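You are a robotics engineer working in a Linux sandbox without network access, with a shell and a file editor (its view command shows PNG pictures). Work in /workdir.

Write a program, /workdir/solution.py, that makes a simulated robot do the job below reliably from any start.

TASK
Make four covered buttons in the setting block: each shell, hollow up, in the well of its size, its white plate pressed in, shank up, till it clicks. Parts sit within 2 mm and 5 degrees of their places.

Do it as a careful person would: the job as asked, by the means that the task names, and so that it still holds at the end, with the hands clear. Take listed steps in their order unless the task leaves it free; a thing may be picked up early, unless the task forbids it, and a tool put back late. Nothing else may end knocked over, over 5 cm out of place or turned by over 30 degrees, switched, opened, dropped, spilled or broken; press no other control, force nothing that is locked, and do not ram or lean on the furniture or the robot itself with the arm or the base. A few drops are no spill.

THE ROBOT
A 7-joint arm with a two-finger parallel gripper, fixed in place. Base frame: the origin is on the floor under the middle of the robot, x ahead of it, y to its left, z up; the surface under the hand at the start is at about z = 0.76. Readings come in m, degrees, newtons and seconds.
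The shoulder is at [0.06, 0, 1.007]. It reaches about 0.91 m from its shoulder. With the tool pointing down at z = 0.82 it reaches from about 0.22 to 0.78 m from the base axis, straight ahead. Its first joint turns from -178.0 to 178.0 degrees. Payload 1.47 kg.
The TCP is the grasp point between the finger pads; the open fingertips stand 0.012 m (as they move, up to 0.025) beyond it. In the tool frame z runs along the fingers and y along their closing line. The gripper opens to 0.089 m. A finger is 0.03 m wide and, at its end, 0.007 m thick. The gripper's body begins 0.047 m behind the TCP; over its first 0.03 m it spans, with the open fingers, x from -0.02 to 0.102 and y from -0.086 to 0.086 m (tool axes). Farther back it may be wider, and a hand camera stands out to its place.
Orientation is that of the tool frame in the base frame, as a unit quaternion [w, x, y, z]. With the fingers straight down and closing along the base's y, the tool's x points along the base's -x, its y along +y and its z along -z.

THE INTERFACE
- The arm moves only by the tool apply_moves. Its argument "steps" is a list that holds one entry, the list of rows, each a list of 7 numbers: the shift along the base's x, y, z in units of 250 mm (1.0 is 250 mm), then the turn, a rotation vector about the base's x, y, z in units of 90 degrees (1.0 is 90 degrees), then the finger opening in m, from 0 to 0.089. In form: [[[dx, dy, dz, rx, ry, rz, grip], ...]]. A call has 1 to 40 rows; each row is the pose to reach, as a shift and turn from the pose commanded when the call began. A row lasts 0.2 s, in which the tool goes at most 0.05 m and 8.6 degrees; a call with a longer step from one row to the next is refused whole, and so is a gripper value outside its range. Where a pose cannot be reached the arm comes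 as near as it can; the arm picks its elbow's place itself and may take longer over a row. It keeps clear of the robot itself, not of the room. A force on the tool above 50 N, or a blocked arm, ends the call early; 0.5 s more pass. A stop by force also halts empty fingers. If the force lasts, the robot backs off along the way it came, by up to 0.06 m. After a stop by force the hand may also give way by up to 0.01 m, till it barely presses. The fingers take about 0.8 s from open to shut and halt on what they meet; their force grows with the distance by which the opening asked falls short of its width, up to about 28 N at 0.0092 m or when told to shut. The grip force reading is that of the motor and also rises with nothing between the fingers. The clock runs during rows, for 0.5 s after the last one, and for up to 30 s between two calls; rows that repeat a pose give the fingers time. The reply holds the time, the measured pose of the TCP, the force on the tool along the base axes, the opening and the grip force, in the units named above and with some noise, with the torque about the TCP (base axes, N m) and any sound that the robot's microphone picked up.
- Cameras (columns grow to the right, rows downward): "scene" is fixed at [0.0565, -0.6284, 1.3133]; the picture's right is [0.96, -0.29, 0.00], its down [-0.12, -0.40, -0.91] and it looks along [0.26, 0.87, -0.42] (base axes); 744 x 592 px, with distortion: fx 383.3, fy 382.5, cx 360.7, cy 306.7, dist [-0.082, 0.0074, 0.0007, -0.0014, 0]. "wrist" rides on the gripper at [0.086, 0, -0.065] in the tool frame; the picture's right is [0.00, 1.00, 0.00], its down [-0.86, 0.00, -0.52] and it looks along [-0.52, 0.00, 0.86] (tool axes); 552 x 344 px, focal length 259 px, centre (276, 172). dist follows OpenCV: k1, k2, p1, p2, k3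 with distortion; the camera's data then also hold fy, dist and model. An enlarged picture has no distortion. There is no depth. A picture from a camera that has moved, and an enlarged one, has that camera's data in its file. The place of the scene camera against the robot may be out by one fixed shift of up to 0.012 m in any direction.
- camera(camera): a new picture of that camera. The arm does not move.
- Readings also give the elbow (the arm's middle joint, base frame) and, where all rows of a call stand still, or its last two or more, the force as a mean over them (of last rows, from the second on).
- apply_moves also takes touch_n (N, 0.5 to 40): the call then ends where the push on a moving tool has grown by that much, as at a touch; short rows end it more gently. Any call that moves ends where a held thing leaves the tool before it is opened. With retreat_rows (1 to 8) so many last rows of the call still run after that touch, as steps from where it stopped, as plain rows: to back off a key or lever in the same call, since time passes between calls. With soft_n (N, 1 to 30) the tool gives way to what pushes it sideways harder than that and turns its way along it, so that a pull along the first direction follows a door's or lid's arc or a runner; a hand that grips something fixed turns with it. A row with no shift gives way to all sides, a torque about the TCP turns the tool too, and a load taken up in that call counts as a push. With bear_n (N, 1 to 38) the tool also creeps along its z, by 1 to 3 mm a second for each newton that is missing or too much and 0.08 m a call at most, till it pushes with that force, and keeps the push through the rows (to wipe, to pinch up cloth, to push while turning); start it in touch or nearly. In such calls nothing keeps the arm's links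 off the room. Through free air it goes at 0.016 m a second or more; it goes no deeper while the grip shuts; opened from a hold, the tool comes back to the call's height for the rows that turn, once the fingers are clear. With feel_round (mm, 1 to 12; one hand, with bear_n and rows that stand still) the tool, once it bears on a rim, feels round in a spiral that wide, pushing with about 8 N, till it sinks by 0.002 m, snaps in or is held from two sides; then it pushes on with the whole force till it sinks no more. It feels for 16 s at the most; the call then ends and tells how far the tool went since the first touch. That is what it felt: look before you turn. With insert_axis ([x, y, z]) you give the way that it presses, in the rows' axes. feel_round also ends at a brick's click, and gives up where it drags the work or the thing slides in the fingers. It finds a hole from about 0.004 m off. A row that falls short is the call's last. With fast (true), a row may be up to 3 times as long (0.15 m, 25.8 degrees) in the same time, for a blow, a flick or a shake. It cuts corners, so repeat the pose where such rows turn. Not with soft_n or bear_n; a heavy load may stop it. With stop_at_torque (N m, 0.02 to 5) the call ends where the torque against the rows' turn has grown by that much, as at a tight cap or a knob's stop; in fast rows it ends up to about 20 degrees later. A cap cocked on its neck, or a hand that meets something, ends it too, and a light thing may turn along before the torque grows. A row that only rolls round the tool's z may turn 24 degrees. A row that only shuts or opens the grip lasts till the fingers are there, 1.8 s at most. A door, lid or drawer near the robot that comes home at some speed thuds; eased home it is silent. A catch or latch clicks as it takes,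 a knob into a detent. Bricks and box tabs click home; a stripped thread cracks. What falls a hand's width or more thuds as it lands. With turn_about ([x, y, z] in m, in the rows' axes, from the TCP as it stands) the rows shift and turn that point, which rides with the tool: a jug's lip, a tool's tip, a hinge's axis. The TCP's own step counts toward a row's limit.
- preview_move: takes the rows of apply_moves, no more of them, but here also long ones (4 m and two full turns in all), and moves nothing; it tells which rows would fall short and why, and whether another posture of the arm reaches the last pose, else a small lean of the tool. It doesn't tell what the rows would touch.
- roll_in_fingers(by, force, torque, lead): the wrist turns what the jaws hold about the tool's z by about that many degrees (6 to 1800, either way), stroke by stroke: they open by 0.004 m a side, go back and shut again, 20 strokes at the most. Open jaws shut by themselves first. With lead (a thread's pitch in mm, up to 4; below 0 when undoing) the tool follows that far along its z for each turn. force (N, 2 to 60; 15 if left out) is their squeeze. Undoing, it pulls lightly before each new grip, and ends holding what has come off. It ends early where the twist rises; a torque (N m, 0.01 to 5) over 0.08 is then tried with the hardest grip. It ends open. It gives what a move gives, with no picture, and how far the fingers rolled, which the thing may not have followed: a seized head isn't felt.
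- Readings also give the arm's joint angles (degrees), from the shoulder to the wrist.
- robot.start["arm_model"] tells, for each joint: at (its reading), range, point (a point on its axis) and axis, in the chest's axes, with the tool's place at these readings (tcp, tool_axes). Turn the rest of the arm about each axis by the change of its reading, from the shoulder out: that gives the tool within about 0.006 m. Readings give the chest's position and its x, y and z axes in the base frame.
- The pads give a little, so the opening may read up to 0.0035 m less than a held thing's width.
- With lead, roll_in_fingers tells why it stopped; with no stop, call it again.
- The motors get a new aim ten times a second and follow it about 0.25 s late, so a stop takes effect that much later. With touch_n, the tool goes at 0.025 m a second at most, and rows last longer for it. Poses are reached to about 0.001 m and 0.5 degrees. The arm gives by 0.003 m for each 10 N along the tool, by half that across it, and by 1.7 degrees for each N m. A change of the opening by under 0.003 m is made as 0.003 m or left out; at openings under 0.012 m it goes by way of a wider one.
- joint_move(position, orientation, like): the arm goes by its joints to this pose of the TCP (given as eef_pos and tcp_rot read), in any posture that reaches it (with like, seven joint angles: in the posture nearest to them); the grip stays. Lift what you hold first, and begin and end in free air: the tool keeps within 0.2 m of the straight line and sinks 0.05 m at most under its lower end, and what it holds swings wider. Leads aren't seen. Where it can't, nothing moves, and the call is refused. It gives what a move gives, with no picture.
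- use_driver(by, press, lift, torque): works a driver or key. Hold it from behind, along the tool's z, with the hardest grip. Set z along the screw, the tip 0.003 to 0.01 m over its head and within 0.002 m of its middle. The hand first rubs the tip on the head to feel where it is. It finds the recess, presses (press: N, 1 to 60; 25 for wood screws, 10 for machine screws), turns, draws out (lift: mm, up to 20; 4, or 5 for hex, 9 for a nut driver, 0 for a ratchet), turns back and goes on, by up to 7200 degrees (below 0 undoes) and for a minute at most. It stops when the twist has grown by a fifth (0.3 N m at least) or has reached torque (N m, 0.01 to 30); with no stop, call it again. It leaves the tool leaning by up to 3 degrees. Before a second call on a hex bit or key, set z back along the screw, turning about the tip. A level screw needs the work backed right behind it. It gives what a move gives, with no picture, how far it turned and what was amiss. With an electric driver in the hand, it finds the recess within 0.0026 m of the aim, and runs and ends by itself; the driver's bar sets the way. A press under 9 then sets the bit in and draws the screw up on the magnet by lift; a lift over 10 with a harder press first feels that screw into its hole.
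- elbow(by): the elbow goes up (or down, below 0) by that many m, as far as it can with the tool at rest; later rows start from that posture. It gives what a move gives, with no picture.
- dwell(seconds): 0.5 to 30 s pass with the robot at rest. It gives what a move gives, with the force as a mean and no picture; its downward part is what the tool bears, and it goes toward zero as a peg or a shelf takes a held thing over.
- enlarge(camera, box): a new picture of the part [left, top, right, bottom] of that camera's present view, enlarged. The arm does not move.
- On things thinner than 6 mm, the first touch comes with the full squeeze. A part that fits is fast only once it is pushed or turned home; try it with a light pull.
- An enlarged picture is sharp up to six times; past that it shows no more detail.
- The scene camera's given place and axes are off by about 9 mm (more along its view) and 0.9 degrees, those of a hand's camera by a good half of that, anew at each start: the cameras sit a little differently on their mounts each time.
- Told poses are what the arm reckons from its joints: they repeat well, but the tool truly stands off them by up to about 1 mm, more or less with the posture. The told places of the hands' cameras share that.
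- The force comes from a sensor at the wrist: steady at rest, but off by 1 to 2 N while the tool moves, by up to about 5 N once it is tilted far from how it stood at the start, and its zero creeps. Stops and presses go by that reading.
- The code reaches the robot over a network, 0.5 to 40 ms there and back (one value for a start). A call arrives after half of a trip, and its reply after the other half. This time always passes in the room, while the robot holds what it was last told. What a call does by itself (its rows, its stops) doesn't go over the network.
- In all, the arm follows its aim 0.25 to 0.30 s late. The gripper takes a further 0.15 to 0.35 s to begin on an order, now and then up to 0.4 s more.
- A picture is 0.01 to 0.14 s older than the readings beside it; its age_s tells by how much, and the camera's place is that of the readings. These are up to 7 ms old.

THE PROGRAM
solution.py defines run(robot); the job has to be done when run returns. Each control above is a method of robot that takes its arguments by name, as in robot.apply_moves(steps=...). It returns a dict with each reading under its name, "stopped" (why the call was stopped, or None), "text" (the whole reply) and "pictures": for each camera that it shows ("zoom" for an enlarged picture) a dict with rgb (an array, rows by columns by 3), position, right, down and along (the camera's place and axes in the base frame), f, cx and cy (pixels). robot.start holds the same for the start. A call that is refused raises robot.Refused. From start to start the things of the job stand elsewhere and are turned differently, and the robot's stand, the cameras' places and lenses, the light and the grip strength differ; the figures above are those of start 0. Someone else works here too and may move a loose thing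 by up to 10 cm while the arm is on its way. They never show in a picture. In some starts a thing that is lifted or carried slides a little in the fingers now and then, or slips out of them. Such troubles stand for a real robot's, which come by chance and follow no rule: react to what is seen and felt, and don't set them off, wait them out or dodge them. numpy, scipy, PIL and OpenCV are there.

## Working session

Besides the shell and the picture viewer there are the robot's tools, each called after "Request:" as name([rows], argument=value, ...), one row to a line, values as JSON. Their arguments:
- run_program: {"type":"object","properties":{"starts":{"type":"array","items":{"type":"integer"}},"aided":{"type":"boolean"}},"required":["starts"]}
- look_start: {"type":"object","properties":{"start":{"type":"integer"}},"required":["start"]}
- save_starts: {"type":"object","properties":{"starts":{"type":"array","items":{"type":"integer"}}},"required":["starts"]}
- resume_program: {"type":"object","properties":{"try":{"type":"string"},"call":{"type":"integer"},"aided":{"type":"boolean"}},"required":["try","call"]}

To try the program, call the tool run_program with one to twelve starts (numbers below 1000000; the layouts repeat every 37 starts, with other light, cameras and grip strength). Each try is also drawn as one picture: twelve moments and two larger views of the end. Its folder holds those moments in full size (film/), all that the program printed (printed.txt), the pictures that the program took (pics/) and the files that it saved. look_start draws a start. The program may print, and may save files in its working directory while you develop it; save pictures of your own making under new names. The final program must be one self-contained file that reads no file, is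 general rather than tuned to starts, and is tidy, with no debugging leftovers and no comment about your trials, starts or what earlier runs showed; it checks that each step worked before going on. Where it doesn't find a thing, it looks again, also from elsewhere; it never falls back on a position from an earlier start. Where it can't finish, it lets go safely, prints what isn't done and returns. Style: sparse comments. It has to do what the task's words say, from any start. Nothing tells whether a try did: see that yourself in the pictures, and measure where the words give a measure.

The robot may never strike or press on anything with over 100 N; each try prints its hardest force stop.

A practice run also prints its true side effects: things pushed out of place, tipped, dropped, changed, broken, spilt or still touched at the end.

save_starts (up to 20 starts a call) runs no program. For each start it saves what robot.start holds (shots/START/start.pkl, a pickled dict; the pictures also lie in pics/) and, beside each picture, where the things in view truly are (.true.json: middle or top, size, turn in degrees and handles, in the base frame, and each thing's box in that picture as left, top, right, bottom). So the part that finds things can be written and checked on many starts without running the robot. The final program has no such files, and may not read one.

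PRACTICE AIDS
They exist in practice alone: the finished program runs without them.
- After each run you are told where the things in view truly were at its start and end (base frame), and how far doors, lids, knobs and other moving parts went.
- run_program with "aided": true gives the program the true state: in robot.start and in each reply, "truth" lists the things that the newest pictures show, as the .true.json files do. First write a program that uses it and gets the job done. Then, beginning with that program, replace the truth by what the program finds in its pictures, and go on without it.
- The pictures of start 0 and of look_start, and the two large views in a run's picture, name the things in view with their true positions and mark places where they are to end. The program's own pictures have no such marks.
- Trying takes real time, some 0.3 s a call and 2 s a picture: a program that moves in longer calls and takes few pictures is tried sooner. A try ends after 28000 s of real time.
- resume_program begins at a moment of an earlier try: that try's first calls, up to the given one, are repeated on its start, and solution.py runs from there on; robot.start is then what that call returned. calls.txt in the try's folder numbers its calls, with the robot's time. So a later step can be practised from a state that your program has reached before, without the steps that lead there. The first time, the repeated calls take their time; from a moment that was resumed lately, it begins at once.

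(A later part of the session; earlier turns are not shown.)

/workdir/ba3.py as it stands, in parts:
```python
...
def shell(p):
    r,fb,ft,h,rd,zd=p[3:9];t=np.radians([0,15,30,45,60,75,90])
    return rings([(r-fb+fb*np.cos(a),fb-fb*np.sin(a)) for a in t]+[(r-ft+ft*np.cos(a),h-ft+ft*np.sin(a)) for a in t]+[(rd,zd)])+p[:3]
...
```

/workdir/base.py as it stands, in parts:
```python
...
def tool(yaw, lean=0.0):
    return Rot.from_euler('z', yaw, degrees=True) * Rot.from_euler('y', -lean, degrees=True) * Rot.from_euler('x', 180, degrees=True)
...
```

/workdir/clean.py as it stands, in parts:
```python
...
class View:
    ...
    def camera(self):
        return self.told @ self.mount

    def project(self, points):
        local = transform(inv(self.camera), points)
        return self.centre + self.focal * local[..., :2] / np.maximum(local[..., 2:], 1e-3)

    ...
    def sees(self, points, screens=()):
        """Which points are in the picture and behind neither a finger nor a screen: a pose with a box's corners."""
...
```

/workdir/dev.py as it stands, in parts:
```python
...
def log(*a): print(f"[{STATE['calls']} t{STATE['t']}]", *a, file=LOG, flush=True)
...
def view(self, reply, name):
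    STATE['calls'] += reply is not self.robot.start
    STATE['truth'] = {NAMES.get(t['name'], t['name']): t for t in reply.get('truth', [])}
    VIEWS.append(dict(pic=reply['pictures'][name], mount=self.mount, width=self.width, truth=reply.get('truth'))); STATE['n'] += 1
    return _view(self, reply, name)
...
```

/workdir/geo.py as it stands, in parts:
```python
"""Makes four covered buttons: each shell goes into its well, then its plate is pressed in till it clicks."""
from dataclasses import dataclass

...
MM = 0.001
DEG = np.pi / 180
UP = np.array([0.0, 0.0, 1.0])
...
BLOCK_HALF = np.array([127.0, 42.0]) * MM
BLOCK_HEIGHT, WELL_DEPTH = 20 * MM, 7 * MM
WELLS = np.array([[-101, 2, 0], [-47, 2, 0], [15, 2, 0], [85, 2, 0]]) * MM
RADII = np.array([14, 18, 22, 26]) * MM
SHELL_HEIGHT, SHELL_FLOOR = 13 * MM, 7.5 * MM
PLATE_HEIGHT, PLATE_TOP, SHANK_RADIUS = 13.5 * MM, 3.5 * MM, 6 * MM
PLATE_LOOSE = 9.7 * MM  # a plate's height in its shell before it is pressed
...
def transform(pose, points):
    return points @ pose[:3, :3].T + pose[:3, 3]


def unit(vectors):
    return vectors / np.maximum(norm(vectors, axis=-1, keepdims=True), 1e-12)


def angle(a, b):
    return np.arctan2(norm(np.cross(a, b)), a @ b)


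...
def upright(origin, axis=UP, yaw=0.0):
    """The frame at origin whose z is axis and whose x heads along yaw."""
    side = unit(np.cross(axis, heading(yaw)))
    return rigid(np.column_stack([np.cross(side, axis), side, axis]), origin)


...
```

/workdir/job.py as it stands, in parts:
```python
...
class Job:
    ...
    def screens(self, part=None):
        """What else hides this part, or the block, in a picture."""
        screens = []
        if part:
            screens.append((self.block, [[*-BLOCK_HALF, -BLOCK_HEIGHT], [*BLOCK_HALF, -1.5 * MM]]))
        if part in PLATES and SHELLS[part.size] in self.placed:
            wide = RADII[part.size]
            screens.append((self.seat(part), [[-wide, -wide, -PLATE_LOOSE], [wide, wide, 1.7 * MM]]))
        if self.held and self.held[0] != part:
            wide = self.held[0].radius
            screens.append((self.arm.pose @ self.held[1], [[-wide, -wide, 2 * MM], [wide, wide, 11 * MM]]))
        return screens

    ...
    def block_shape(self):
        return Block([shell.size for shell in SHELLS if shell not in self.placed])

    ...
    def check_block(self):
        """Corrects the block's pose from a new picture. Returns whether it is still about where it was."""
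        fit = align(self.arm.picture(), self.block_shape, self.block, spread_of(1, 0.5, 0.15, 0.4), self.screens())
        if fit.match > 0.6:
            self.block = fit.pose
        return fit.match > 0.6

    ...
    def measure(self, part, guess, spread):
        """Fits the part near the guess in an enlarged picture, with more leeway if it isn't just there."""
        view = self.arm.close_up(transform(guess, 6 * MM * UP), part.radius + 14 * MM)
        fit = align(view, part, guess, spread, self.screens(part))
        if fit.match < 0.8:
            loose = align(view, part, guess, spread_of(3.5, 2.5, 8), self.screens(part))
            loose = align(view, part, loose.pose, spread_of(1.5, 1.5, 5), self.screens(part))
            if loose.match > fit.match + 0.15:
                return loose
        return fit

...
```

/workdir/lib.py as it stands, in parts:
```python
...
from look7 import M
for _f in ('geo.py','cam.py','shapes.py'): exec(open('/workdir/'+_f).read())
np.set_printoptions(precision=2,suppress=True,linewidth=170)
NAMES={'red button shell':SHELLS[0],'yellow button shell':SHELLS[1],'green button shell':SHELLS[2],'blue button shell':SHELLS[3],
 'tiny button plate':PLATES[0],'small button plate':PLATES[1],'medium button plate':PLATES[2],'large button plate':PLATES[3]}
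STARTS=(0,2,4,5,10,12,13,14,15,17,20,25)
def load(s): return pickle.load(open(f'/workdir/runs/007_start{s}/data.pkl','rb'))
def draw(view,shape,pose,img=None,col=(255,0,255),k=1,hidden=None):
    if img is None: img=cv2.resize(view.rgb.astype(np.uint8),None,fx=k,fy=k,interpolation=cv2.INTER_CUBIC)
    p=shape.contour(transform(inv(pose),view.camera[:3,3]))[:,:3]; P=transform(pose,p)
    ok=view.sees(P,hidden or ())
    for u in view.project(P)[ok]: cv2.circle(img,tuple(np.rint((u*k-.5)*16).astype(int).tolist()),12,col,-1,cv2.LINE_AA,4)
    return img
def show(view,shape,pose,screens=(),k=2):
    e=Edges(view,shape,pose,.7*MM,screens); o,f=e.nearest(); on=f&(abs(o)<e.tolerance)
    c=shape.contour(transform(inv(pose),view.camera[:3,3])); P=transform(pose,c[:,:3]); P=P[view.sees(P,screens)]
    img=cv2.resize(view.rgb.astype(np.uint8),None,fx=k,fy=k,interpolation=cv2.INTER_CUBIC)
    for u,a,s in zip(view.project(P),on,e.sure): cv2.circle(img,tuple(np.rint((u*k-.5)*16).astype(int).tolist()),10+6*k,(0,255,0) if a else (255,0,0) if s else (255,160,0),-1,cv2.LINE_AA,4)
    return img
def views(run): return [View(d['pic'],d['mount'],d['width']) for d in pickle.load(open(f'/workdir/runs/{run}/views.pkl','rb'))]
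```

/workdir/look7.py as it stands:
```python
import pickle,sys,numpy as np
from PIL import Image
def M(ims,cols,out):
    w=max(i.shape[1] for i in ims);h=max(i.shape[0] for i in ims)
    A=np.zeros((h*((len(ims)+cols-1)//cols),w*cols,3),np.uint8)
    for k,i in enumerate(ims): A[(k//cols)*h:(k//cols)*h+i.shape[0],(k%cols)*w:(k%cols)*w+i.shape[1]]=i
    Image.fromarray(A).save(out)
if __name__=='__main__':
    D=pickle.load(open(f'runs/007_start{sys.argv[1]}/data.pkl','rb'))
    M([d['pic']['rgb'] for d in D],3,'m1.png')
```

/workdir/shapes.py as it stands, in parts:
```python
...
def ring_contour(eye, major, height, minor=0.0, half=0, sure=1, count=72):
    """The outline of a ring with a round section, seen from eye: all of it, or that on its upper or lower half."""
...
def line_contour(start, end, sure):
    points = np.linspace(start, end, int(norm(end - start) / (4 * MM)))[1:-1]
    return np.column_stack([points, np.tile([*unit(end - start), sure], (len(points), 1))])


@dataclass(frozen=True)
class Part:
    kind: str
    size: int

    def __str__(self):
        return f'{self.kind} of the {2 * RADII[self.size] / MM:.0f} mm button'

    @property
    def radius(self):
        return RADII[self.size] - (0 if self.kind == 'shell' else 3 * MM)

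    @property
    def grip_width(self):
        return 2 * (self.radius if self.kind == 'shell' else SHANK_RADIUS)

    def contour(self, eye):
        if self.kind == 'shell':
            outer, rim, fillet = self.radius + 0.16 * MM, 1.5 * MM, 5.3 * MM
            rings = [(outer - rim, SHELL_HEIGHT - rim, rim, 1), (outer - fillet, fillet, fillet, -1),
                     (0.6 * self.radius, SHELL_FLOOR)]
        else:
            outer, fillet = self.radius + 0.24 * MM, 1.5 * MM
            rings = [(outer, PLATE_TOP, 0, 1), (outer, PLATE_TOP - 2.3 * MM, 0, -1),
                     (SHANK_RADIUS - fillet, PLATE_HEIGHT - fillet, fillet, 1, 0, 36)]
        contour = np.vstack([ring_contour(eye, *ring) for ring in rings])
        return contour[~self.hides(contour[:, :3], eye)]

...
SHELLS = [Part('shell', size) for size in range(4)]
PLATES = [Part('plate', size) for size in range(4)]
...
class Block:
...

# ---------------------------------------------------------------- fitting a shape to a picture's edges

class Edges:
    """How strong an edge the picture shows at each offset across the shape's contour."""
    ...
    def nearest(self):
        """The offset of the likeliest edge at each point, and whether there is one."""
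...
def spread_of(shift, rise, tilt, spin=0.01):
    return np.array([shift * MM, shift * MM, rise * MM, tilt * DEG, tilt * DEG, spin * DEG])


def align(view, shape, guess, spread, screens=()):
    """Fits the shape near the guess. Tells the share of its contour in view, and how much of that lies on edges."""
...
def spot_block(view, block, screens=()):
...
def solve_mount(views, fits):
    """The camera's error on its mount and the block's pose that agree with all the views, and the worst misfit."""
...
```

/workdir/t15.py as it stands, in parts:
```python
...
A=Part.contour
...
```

```bash
cd /workdir && cat > t19.py <<'E'
from lib import *
ims=[]
for r,ids in (('012_start1',(53,62)),('012_start3',(55,71)),('012_start4',(55,)),('012_start8',(55,68)),('012_start9',(55,68))):
    V=views(r); ims+=[V[i].rgb.astype(np.uint8) for i in ids]
M(ims,3,'m1.png')
E
python3 t19.py; grep -n -A1 "check_block -> False" runs/012_start6/log.txt | head -5;  grep -n -B3 "check_block -> False" runs/012_start6/log.txt | head -5 | cut -c1-200; grep -n -B3 "check_block -> False" runs/012_start2/log.txt | head -5 | cut -c1-200;  grep -n -A2 "check_block -> True.*m 0.[67]" runs/012_start3/log.txt | grep -o "view[0-9]*"
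```

```text
231:[395 t504.5] check_block -> False [538.6  439.64 781.93]^0.6 m 0.00
232-[402 t511.0] find_block -> None [539.26 440.01 782.52]^0.4
--
234:[408 t517.7] check_block -> False [539.26 440.01 782.52]^0.4 m 0.00
235-[415 t524.1] find_block -> None [539.41 439.95 782.28]^0.4
228-[389 t499.1] measure P0 -> Fit([638.1  418.64 785.19] tilt 1.0 m 1.00 s 0.56) view81 moved [ 0.47  0.06 -0.56] tilt 0.6 TRUE [639. 420. 792.] foot 785 tilt 1
229-[389 t499.1] seated P0 -> True w 88.3 g 0.1 j [36, 47, 0, 70, 0, 53, 0]
230-[389 t499.1] place P0 -> None w 88.3 g 0.1 j [36, 47, 0, 70, 0, 53, 0]
231:[395 t504.5] check_block -> False [538.6  439.64 781.93]^0.6 m 0.00
232-[402 t511.0] find_block -> None [539.26 440.01 782.52]^0.4
183-[312 t405.8] measure S0 -> Fit([393.41 277.97 760.25] tilt 0.8 m 1.00 s 1.00) view65 moved [-0.16  0.11  0.15] tilt 0.4 TRUE [395. 279. 766.] foot 760 tilt 0
184-[314 t411.4] feel -> False [393.19 278.17 791.88] F [-0.7  0.1  0.1]
185-[316 t414.3] pick S0 -> True w 28.0 g 8.2 j [39, 4, 1, 134, 0, 41, 0]
186:[318 t417.3] check_block -> False [467.1  483.95 781.35]^0.7 m 0.57
--
view14
view32
view38
view47
view76
```

View /workdir/m1.png

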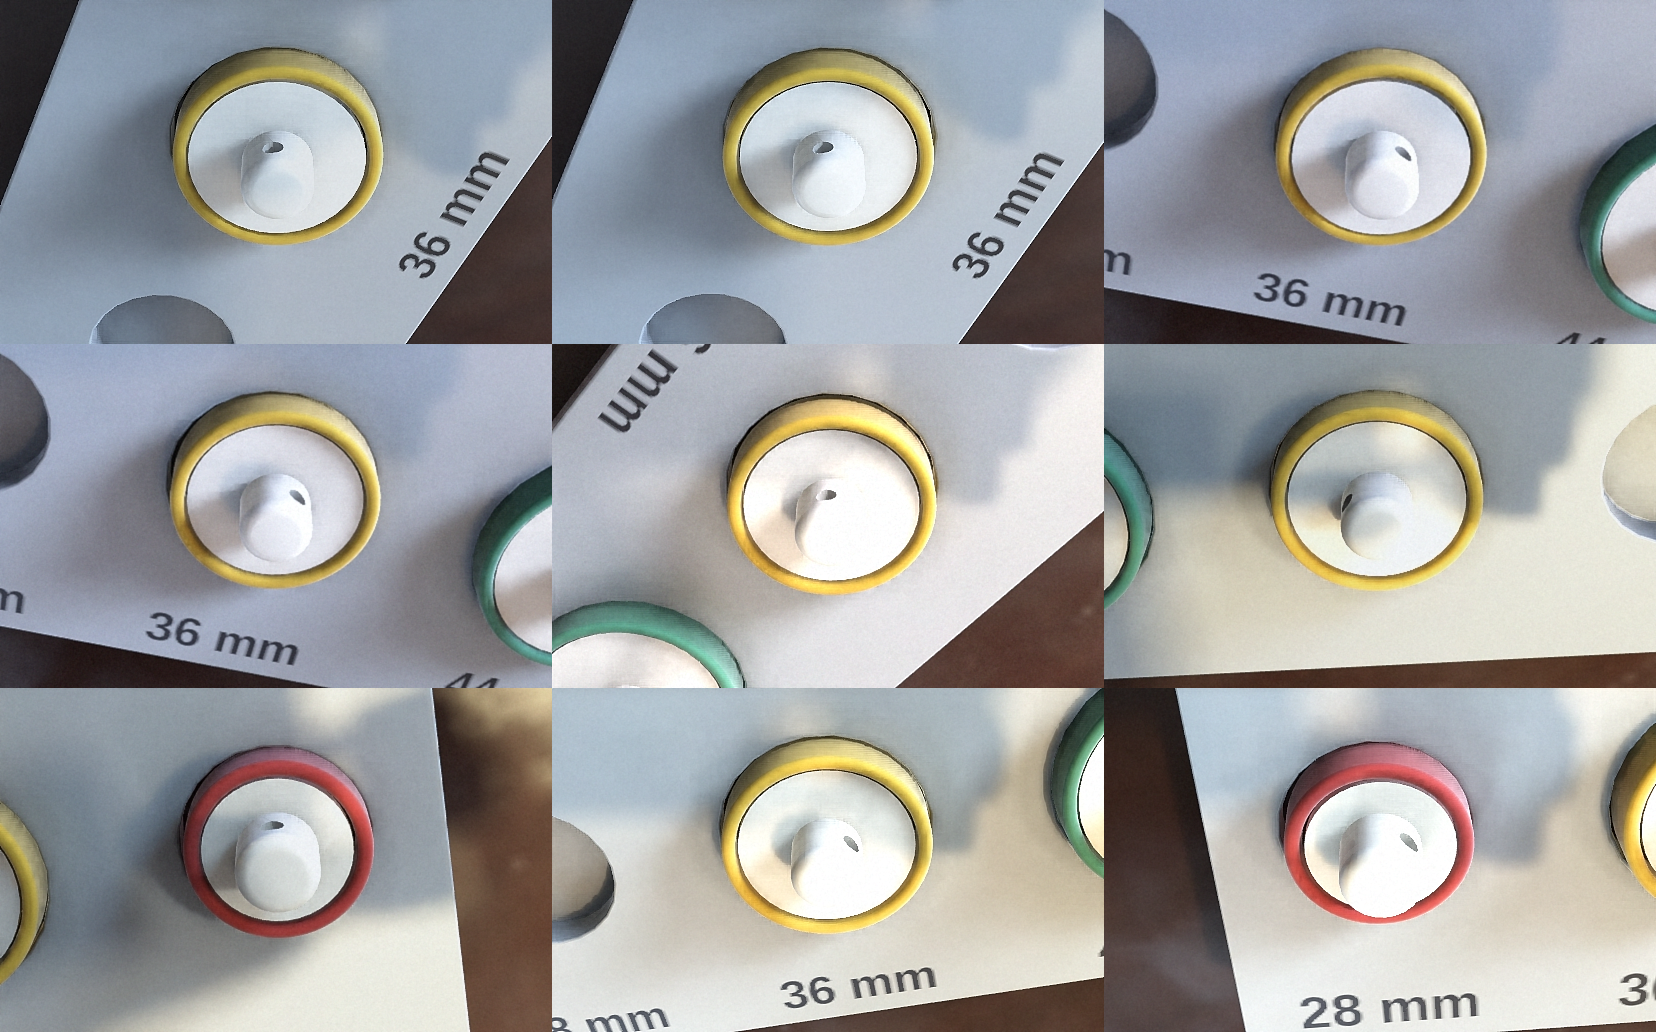

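```bash
cd /workdir && cat > t20.py <<'E'
from lib import *
ims=[]
for r,ids,pos,yaw,wells in (('012_start6',(82,),[538.6,439.64,781.93],169,[]),('012_start2',(66,),[467.1,483.95,781.35],177,[0]),('012_start3',(13,),[554.9,444.59,780],-59,[0,1,2,3]),('012_start3',(31,),[554.65,444.63,780.1],-59,[0,1,2])):
    V=views(r)
    for i in ids:
        b=Block(wells); g=upright(np.array(pos)*MM,UP,yaw*DEG)
        f=align(V[i],b,g,spread_of(1,.5,.5,.6)); print(f.match,f.share,f.place)
        try: ims.append(show(V[i],b,f.pose,k=2))
        except Exception as e: ims.append(draw(V[i],b,g,k=2))
M([cv2.resize(i,None,fx=.85,fy=.85,interpolation=cv2.INTER_AREA) for i in ims],2,'m1.png')
E
python3 t20.py
```

```text
0.0 0.0 [0.54 0.44 0.78]
0.5606060606060606 0.5689655172413793 [0.47 0.48 0.78]
0.5364238410596026 0.6213991769547325 [0.55 0.44 0.78]
0.5280898876404494 0.8599033816425121 [0.55 0.44 0.78]
```

View /workdir/m1.png

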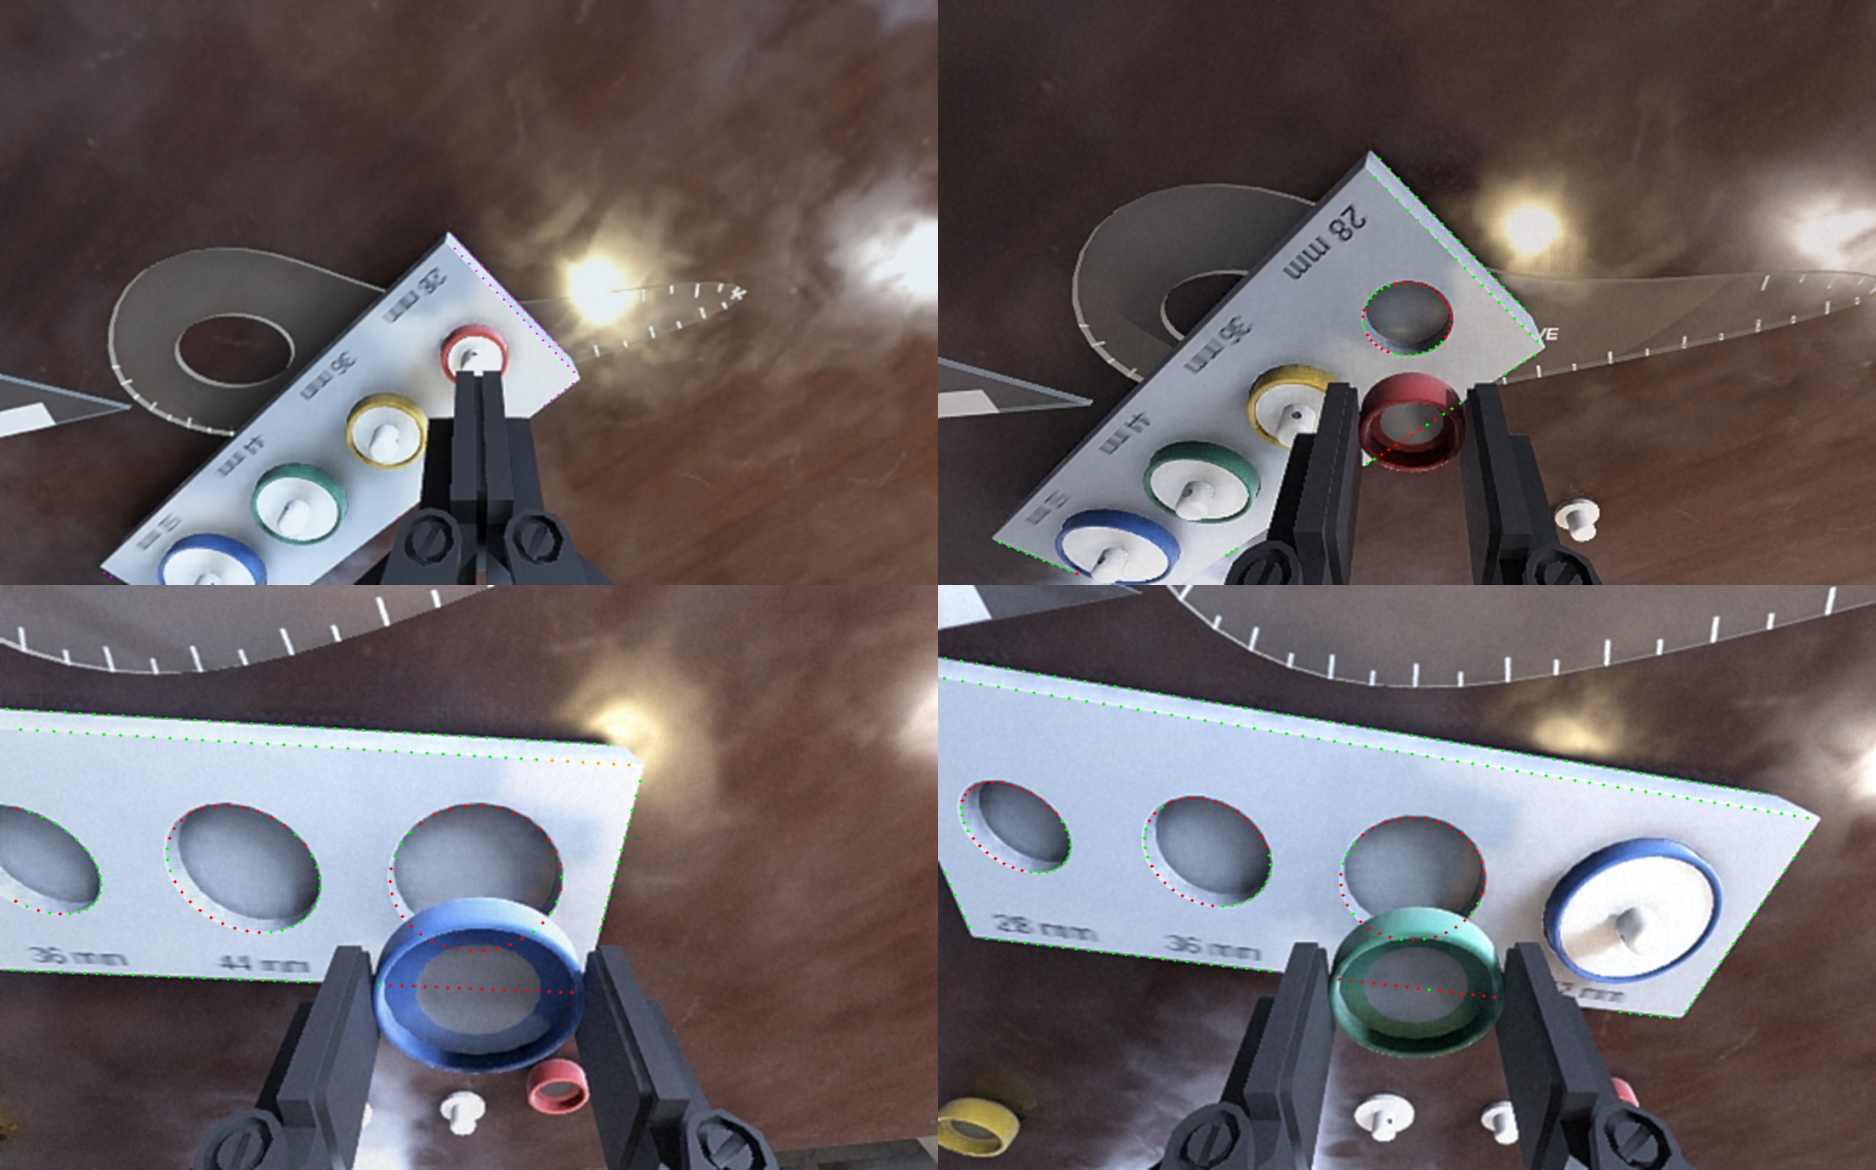

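```bash
cd /workdir && cat > t21.py <<'E'
from lib import *
import glob,re
import lib
class Gen:
    def __init__(s,p,wells=(0,1,2,3)): s.p=p; s.wells=wells
    def contour(s,eye):
        p=s.p*MM
        half=BLOCK_HALF+p[:2]
        corners = np.array([[1, 1, 0], [-1, 1, 0], [-1, -1, 0], [1, -1, 0]]) * [*half, 0]
        W=WELLS+np.column_stack([p[4:8],np.full(4,p[3]),np.zeros(4)])
        pieces = [ring_contour(eye - W[k], RADII[k] + 0.3 * MM+p[2], 0, count=36) + [*W[k], 0, 0, 0, 0] for k in s.wells]
        for start, end in zip(corners, np.roll(corners, -1, 0)):
            to_eye = eye - (start + end) / 2
            side_seen = BLOCK_HEIGHT * (to_eye @ unit(np.cross(end - start, UP))) / (to_eye @ to_eye)
            n=50 if abs(end-start)[0]>.1 else 18
            L=lambda a,b,su:np.column_stack([np.linspace(a,b,n)[1:-1],np.tile([*unit(b-a),su],(n-2,1))])
            if side_seen < 0: pieces.append(L(start, end, 1))
            elif side_seen > 0.015: pieces += [L(start - drop * UP, end - drop * UP, 0) for drop in (0, BLOCK_HEIGHT+p[8])]
        return np.vstack(pieces)
res=[]
for d in sorted(glob.glob('runs/012*')+glob.glob('runs/010*')):
    D=pickle.load(open(d+'/views.pkl','rb')); V=views(d[5:]); L=open(d+'/log.txt').read()
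    mount=D[-1]['mount']
    pos=np.array(re.search(r'calibrate.*block \[(.*?)\]',L)[1].split(),float)*MM
    yaw=[t for v in D for t in v['truth'] if t['name']=='setting block'][0]
    yaw=yaw['yaw'] if 'yaw' in yaw else yaw[[k for k in yaw if 'turn' in k or 'yaw' in k][0]]
    k=int(re.search(r'measure S3 .*view(\d+)',L)[1])
    use=list(range(k-8,k-1))
    p=np.zeros(9); poses={}
    for i in use:
        V[i].mount=mount; f=align(V[i],Gen(p),upright(pos,UP,yaw*DEG),spread_of(2,2,1,.6))
        if f.match>.6: poses[i]=f.pose
    for it in range(3):
        H=np.eye(9)*1e-2; g=np.zeros(9)
        for i in poses:
            v=V[i]; poses[i]=align(v,Gen(p),poses[i],spread_of(1,1,.5,.3)).pose
            e=Edges(v,Gen(p),poses[i],.9*MM,()); o,f=e.nearest()
            eye=transform(inv(poses[i]),v.camera[:3,3]); c=Gen(p).contour(eye); seen=v.sees(transform(poses[i],c[:,:3]))
            J=np.array([((Gen(p+np.eye(9)[j]*.01).contour(eye)-c)[seen,:3]*e.by_pose[:,:3]).sum(1)/.01/MM for j in range(9)]).T
            w=f/(1+(o/MM/.5)**2)**2; A=e.by_pose*[1,1,1,.01,.01,.01]
            W=w[:,None]; S=np.linalg.inv(A.T@(W*A)+np.eye(6)*1e-3)
            H+=J.T@(W*J)-J.T@(W*A)@S@A.T@(W*J); g+=J.T@(w*o/MM)-J.T@(W*A)@S@A.T@(w*o/MM)
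        H[0,0]+=1e6; p=p+np.linalg.solve(H,g)
    print(d[5:],len(poses),p); res.append(p)
print(np.mean(res,0),np.std(res,0))
E
python3 t21.py
```

```text
010_start0 7 [-0.    0.03 -0.12  0.    0.51  0.3   0.08 -0.24 -1.68]
010_start10 7 [ 0.    0.12  0.01 -0.02  0.29  0.16 -0.01 -0.11 -1.94]
010_start13 7 [ 0.   -0.02  0.12  0.08 -0.   -0.01 -0.01 -0.03 -1.16]
010_start14 7 [ 0.    0.07  0.07  0.08  0.06  0.   -0.04 -0.1  -3.12]
010_start20 7 [ 0.   -0.08  0.14  0.01 -0.08 -0.11 -0.14 -0.14 -2.33]
010_start5 7 [ 0.    0.01  0.06 -0.07  0.32  0.14 -0.03 -0.24 -2.22]
012_start1 7 [ 0.   -0.03  0.11 -0.08  0.15  0.09 -0.    0.01 -2.51]
012_start11 7 [ 0.   -0.01  0.14 -0.05  0.04  0.01 -0.04 -0.05 -2.27]
012_start2 7 [ 0.    0.05  0.09  0.03  0.04  0.03 -0.01 -0.06 -2.37]
012_start3 7 [-0.    0.04  0.    0.03  0.29  0.19  0.1   0.02 -2.15]
012_start4 7 [ 0.   -0.06  0.13  0.   -0.   -0.06 -0.09 -0.15 -2.08]
012_start6 7 [ 0.   -0.03  0.06 -0.04  0.04 -0.05 -0.1  -0.22 -2.15]
012_start8 7 [ 0.    0.03  0.15 -0.04  0.01 -0.01 -0.12 -0.15 -2.54]
012_start9 7 [-0.   -0.05  0.13 -0.01  0.18  0.13  0.07  0.   -2.21]
[ 0.    0.01  0.08 -0.01  0.13  0.06 -0.02 -0.1  -2.19] [0.   0.05 0.07 0.05 0.16 0.11 0.07 0.09 0.43]
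```

```bash
cd /workdir && cat > sub.py <<'E'
def sub(f,a,b):
    s=open('/workdir/'+f).read(); assert s.count(a)==1,(f,a,s.count(a)); open('/workdir/'+f,'w').write(s.replace(a,b))
E
python3 - <<'E'
from sub import sub
sub('geo.py',"BLOCK_HEIGHT, WELL_DEPTH = 20 * MM, 7 * MM","BLOCK_HEIGHT, BLOCK_SIDE, WELL_DEPTH = 20 * MM, 17.8 * MM, 7 * MM")
sub('shapes.py',"""    kind: str
    size: int
""","""    kind: str
    size: int
    sunk: bool = False
""")
sub('shapes.py',"""            rings = [(outer, PLATE_TOP, 0, 1), (outer, PLATE_TOP - 2.3 * MM, 0, -1),
""","""            rings = [(outer, PLATE_TOP, 0, 1), (outer, PLATE_TOP - (0 if self.sunk else 2.3 * MM), 0, -1),
""")
s=open('shapes.py').read(); a=s.index('@dataclass\nclass Block'); b=s.index('# ---------------------------------------------------------------- fitting')
s=s[:a]+'''@dataclass
class Block:
    filled_wells: list

    def contour(self, eye):
        pieces = []
        for size, (well, radius) in enumerate(zip(WELLS, RADII)):
            rings = [(radius + 0.35 * MM, 0)]
            if size in self.filled_wells:
                rings = [(radius + 0.35 * MM, 0, 0, -1), (radius - RIM, SHELL_HEIGHT - WELL_DEPTH - RIM, RIM, 1)]
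            pieces += [ring_contour(eye - well, *ring, count=36) + [*well, 0, 0, 0, 0] for ring in rings]
        corners = np.array([[1, 1, 0], [-1, 1, 0], [-1, -1, 0], [1, -1, 0]]) * [*BLOCK_HALF, 0]
        for start, end in zip(corners, np.roll(corners, -1, 0)):
            to_eye = eye - (start + end) / 2
            side_seen = BLOCK_SIDE * (to_eye @ unit(np.cross(end - start, UP))) / (to_eye @ to_eye)
            if side_seen < 0:
                pieces.append(line_contour(start, end, 1))
            elif side_seen > 0.015:
                pieces += [line_contour(start - drop * UP, end - drop * UP, 0) for drop in (0, BLOCK_SIDE)]
        return np.vstack(pieces)


'''+s[b:]
open('shapes.py','w').write(s)
sub('shapes.py',"""            outer, rim, fillet = self.radius + 0.16 * MM, 1.5 * MM, 5.3 * MM
            rings = [(outer - rim, SHELL_HEIGHT - rim, rim, 1),""","""            outer, fillet = self.radius + 0.16 * MM, 5.3 * MM
            rings = [(outer - RIM, SHELL_HEIGHT - RIM, RIM, 1),""")
sub('geo.py',"SHELL_HEIGHT, SHELL_FLOOR = 13 * MM, 7.5 * MM","SHELL_HEIGHT, SHELL_FLOOR, RIM = 13 * MM, 7.5 * MM, 1.5 * MM")
sub('geo.py',"from dataclasses import dataclass","from dataclasses import dataclass, replace")
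sub('job.py',"Block([shell.size for shell in SHELLS if shell not in self.placed])","Block([shell.size for shell in SHELLS if shell in self.placed])")
sub('job.py',"spread_of(1, 0.5, 0.15, 0.4)","spread_of(1, 0.5, 0.02, 0.4)")
sub('job.py',"""        if part in PLATES and SHELLS[part.size] in self.placed:
            wide = RADII[part.size]
            screens.append((self.seat(part), [[-wide, -wide, -PLATE_LOOSE], [wide, wide, 1.7 * MM]]))
""","")
sub('job.py',"""        fit = align(view, part, guess, spread, self.screens(part))
        if fit.match < 0.8:
            loose = align(view, part, guess, spread_of(3.5, 2.5, 8), self.screens(part))
            loose = align(view, part, loose.pose, spread_of(1.5, 1.5, 5), self.screens(part))
""","""        shape, screens = replace(part, sunk=norm((inv(self.seat(part)) @ guess)[:3, 3]) < 4 * MM), self.screens(part)
        fit = align(view, shape, guess, spread, screens)
        if fit.match < 0.8:
            loose = align(view, shape, guess, spread_of(3.5, 2.5, 8), screens)
            loose = align(view, shape, loose.pose, spread_of(1.5, 1.5, 5), screens)
""")
E
cat > t22.py <<'E'
from lib import *
import glob,re
def T(v,name): return next((t for t in v['truth'] if t['name']==name),None)
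for d in sorted(glob.glob('runs/012*')+glob.glob('runs/010*')):
    D=pickle.load(open(d+'/views.pkl','rb')); V=views(d[5:]); L=open(d+'/log.txt').read()
    # recalibrate
    k=int(re.search(r'measure S3 .*view(\d+)',L)[1]); k0=next(i for i,x in enumerate(D) if abs(x['mount'][:3,3]).sum()>0)
    vs=V[k0-6:k0]; fs=[]
    for v in vs:
        v.mount=np.eye(4); fs.append(align(v,Block([]),spot_block(v,Block([])).pose,spread_of(2,2,1,.5)))
    mount,block,mis=solve_mount(vs,fs)
    out=[];sunk=[]; cols=['red','yellow','green','blue']; pn=['tiny','small','medium','large']
    for i in range(k0,len(V)):
        v=V[i]; v.mount=mount
        tb=T(D[i],'setting block')
        if tb is None: continue
        loc=lambda t: transform(inv(block),np.array(t['centre']))
        filled=[s for s in range(4) if any(T(x,cols[s]+' button shell') and norm(loc(T(x,cols[s]+' button shell'))-WELLS[s])<.004 for x in D[k0:i+1])]
        near=norm(np.maximum(abs(transform(inv(block),v.tool[:3,3])[:2])-BLOCK_HALF,0))<.04 and v.tool[2,3]<.875
        if v.focal<300 and near:
            scr=[]
            for nm,p in NAMES.items():
                t=T(D[i],nm)
                if t and t['centre'][2]>.8: w=p.radius; scr.append((upright(np.array(t['centre'])-.0067*UP),[[-w,-w,.002],[w,w,.011]]))
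            f=align(v,Block(filled),block,spread_of(1,.5,.02,.4),scr); block=f.pose if f.match>.6 else block
            out.append([f.match,f.share,*(f.place-tb['centre']-.01*UP)/MM])
        if v.focal>300 and v.width>.08 and near:
            for s in range(4):
                t=T(D[i],pn[s]+' button plate')
                if t and norm(loc(t)[:2]-WELLS[s][:2])<.004 and norm(v.project(np.array(t['centre']))-v.size/2)<60:
                    seat=upright(transform(block,WELLS[s]+(PLATE_LOOSE-WELL_DEPTH)*UP),block[:3,2])
                    f=align(v,replace(PLATES[s],sunk=True),seat,spread_of(1,1.5,5)); sunk.append([f.match,angle(f.axis,block[:3,2])/DEG,*transform(inv(seat),f.place)/MM])
    o=np.array(out); s=np.array(sunk)
    print(d[5:],'mis %.2f m %.2f'%(mis/MM,min(f.match for f in fs)),'tilt %.1f true %s'%(angle(block[:3,2],UP)/DEG,tb and tb['tilt']),'| block',len(o),o[:,:2].min(0),o[:,2:].mean(0),'| sunk',len(s),'m %.2f t %.1f xy %.1f'%(s[:,0].min(),s[:,1].max(),norm(s[:,2:4],axis=1).max()),s[:,4].round(1))
E
python3 t22.py
```

```text
010_start0 mis 0.35 m 0.92 tilt 0.6 true 1 | block 13 [0.75 0.23] [ 0.01 -1.02  1.04] | sunk 8 m 1.00 t 0.6 xy 0.9 [ 0.3 -0.6 -0.3 -1.2 -0.9 -1.6 -0.6 -1.2]
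010_start10 mis 0.59 m 0.91 tilt 0.1 true 0 | block 14 [0.78 0.22] [ 1.88 -0.4   0.44] | sunk 8 m 1.00 t 0.8 xy 1.1 [-0.3 -1.4 -0.4 -1.4 -0.7 -1.5 -0.5 -1.5]
010_start13 mis 0.46 m 0.90 tilt 0.3 true 0 | block 13 [0.84 0.12] [ 0.67 -0.29 -0.77] | sunk 8 m 0.99 t 0.4 xy 0.8 [-0.4 -1.6 -0.4 -1.2 -0.5 -1.5 -0.5 -1.5]
010_start14 mis 0.23 m 0.91 tilt 0.7 true 1 | block 13 [0.86 0.18] [-1.2  -0.34  0.62] | sunk 8 m 0.99 t 0.5 xy 1.0 [-0.4 -1.6 -0.2 -1.5 -0.6 -1.6 -0.7 -1.9]
010_start20 mis 0.28 m 0.92 tilt 1.6 true 1 | block 13 [0.8  0.49] [-0.75 -0.51  0.17] | sunk 8 m 1.00 t 0.6 xy 1.1 [-0.5 -1.5 -0.6 -1.6 -0.3 -1.2 -0.3 -1.1]
010_start5 mis 0.40 m 0.96 tilt 0.1 true 0 | block 13 [0.82 0.31] [-0.36  0.84  0.56] | sunk 8 m 1.00 t 0.8 xy 1.1 [-0.1 -0.9 -0.6 -1.3 -0.6 -1.2 -0.8 -1.4]
012_start1 mis 0.26 m 0.95 tilt 0.1 true 0 | block 14 [0.77 0.35] [-0.77  0.14 -0.26] | sunk 9 m 0.99 t 0.7 xy 0.9 [-0.3 -1.3 -0.4 -1.2 -0.6 -0.5 -1.2 -0.4 -1.3]
012_start11 mis 0.28 m 0.96 tilt 0.7 true 1 | block 13 [0.82 0.35] [-0.33 -0.57  0.49] | sunk 8 m 1.00 t 0.5 xy 1.1 [-0.1 -1.3 -0.3 -1.2 -0.2 -1.3 -0.6 -1.1]
012_start2 mis 0.25 m 0.97 tilt 0.6 true 1 | block 16 [0.71 0.46] [-1.04 -0.42  0.27] | sunk 8 m 1.00 t 0.4 xy 1.2 [-0.2 -1.4 -0.2 -1.3  0.  -1.2 -0.5 -1.3]
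012_start3 mis 0.36 m 0.90 tilt 0.1 true 0 | block 15 [0.78 0.49] [ 1.28 -0.08  0.19] | sunk 10 m 0.97 t 1.0 xy 1.1 [-0.1 -1.2 -0.6 -1.3 -0.5 -0.6 -0.3 -1.6 -0.7 -1.7]
012_start4 mis 0.19 m 0.91 tilt 0.1 true 0 | block 13 [0.83 0.41] [ 0.13  0.82 -0.66] | sunk 8 m 1.00 t 0.9 xy 1.0 [-0.5 -1.3 -1.1 -1.3 -0.5 -1.1 -0.7 -1.4]
012_start6 mis 0.44 m 0.95 tilt 0.6 true 1 | block 17 [0.81 0.36] [-0.56 -1.05  0.86] | sunk 8 m 0.69 t 8.0 xy 0.9 [-0.3 -1.3 -0.3 -1.3 -0.7 -0.5  0.8 -0.3]
012_start8 mis 0.29 m 0.93 tilt 0.1 true 0 | block 14 [0.76 0.61] [-0.12 -0.55  0.29] | sunk 9 m 1.00 t 0.4 xy 0.6 [-0.6 -1.2 -0.6 -1.2 -0.5 -1.3 -0.5 -0.6 -1.3]
012_start9 mis 0.45 m 0.93 tilt 0.1 true 0 | block 14 [0.81 0.44] [-0.04  1.04  0.21] | sunk 8 m 0.96 t 0.7 xy 0.9 [-0.2 -1.2 -0.4 -1.1 -0.4 -1.  -0.5 -1.5]
```

```bash
cd /workdir && python3 - <<'E'
s=open('t22.py').read()
s=s.replace("for d in sorted(glob.glob('runs/012*')+glob.glob('runs/010*')):","ims=[]\nfor d in ['runs/012_start6','runs/012_start2','runs/010_start0','runs/012_start8']:")
s=s.replace("            out.append([f.match","            if f.match<.765 and len(ims)<6: ims.append(show(v,Block(filled),f.pose,scr,2))\n            out.append([f.match")
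s=s.replace("sunk.append([f.match","(f.match<.8 and ims.append(show(v,replace(PLATES[s],sunk=True),f.pose,(),2))); sunk.append([f.match")
s+="\nprint(len(ims)); M([cv2.resize(i,None,fx=.8,fy=.8,interpolation=cv2.INTER_AREA) for i in ims[:4]],2,'m1.png')\n"
open('t23.py','w').write(s)
E
python3 t23.py | tail -1
```

```text
6
```

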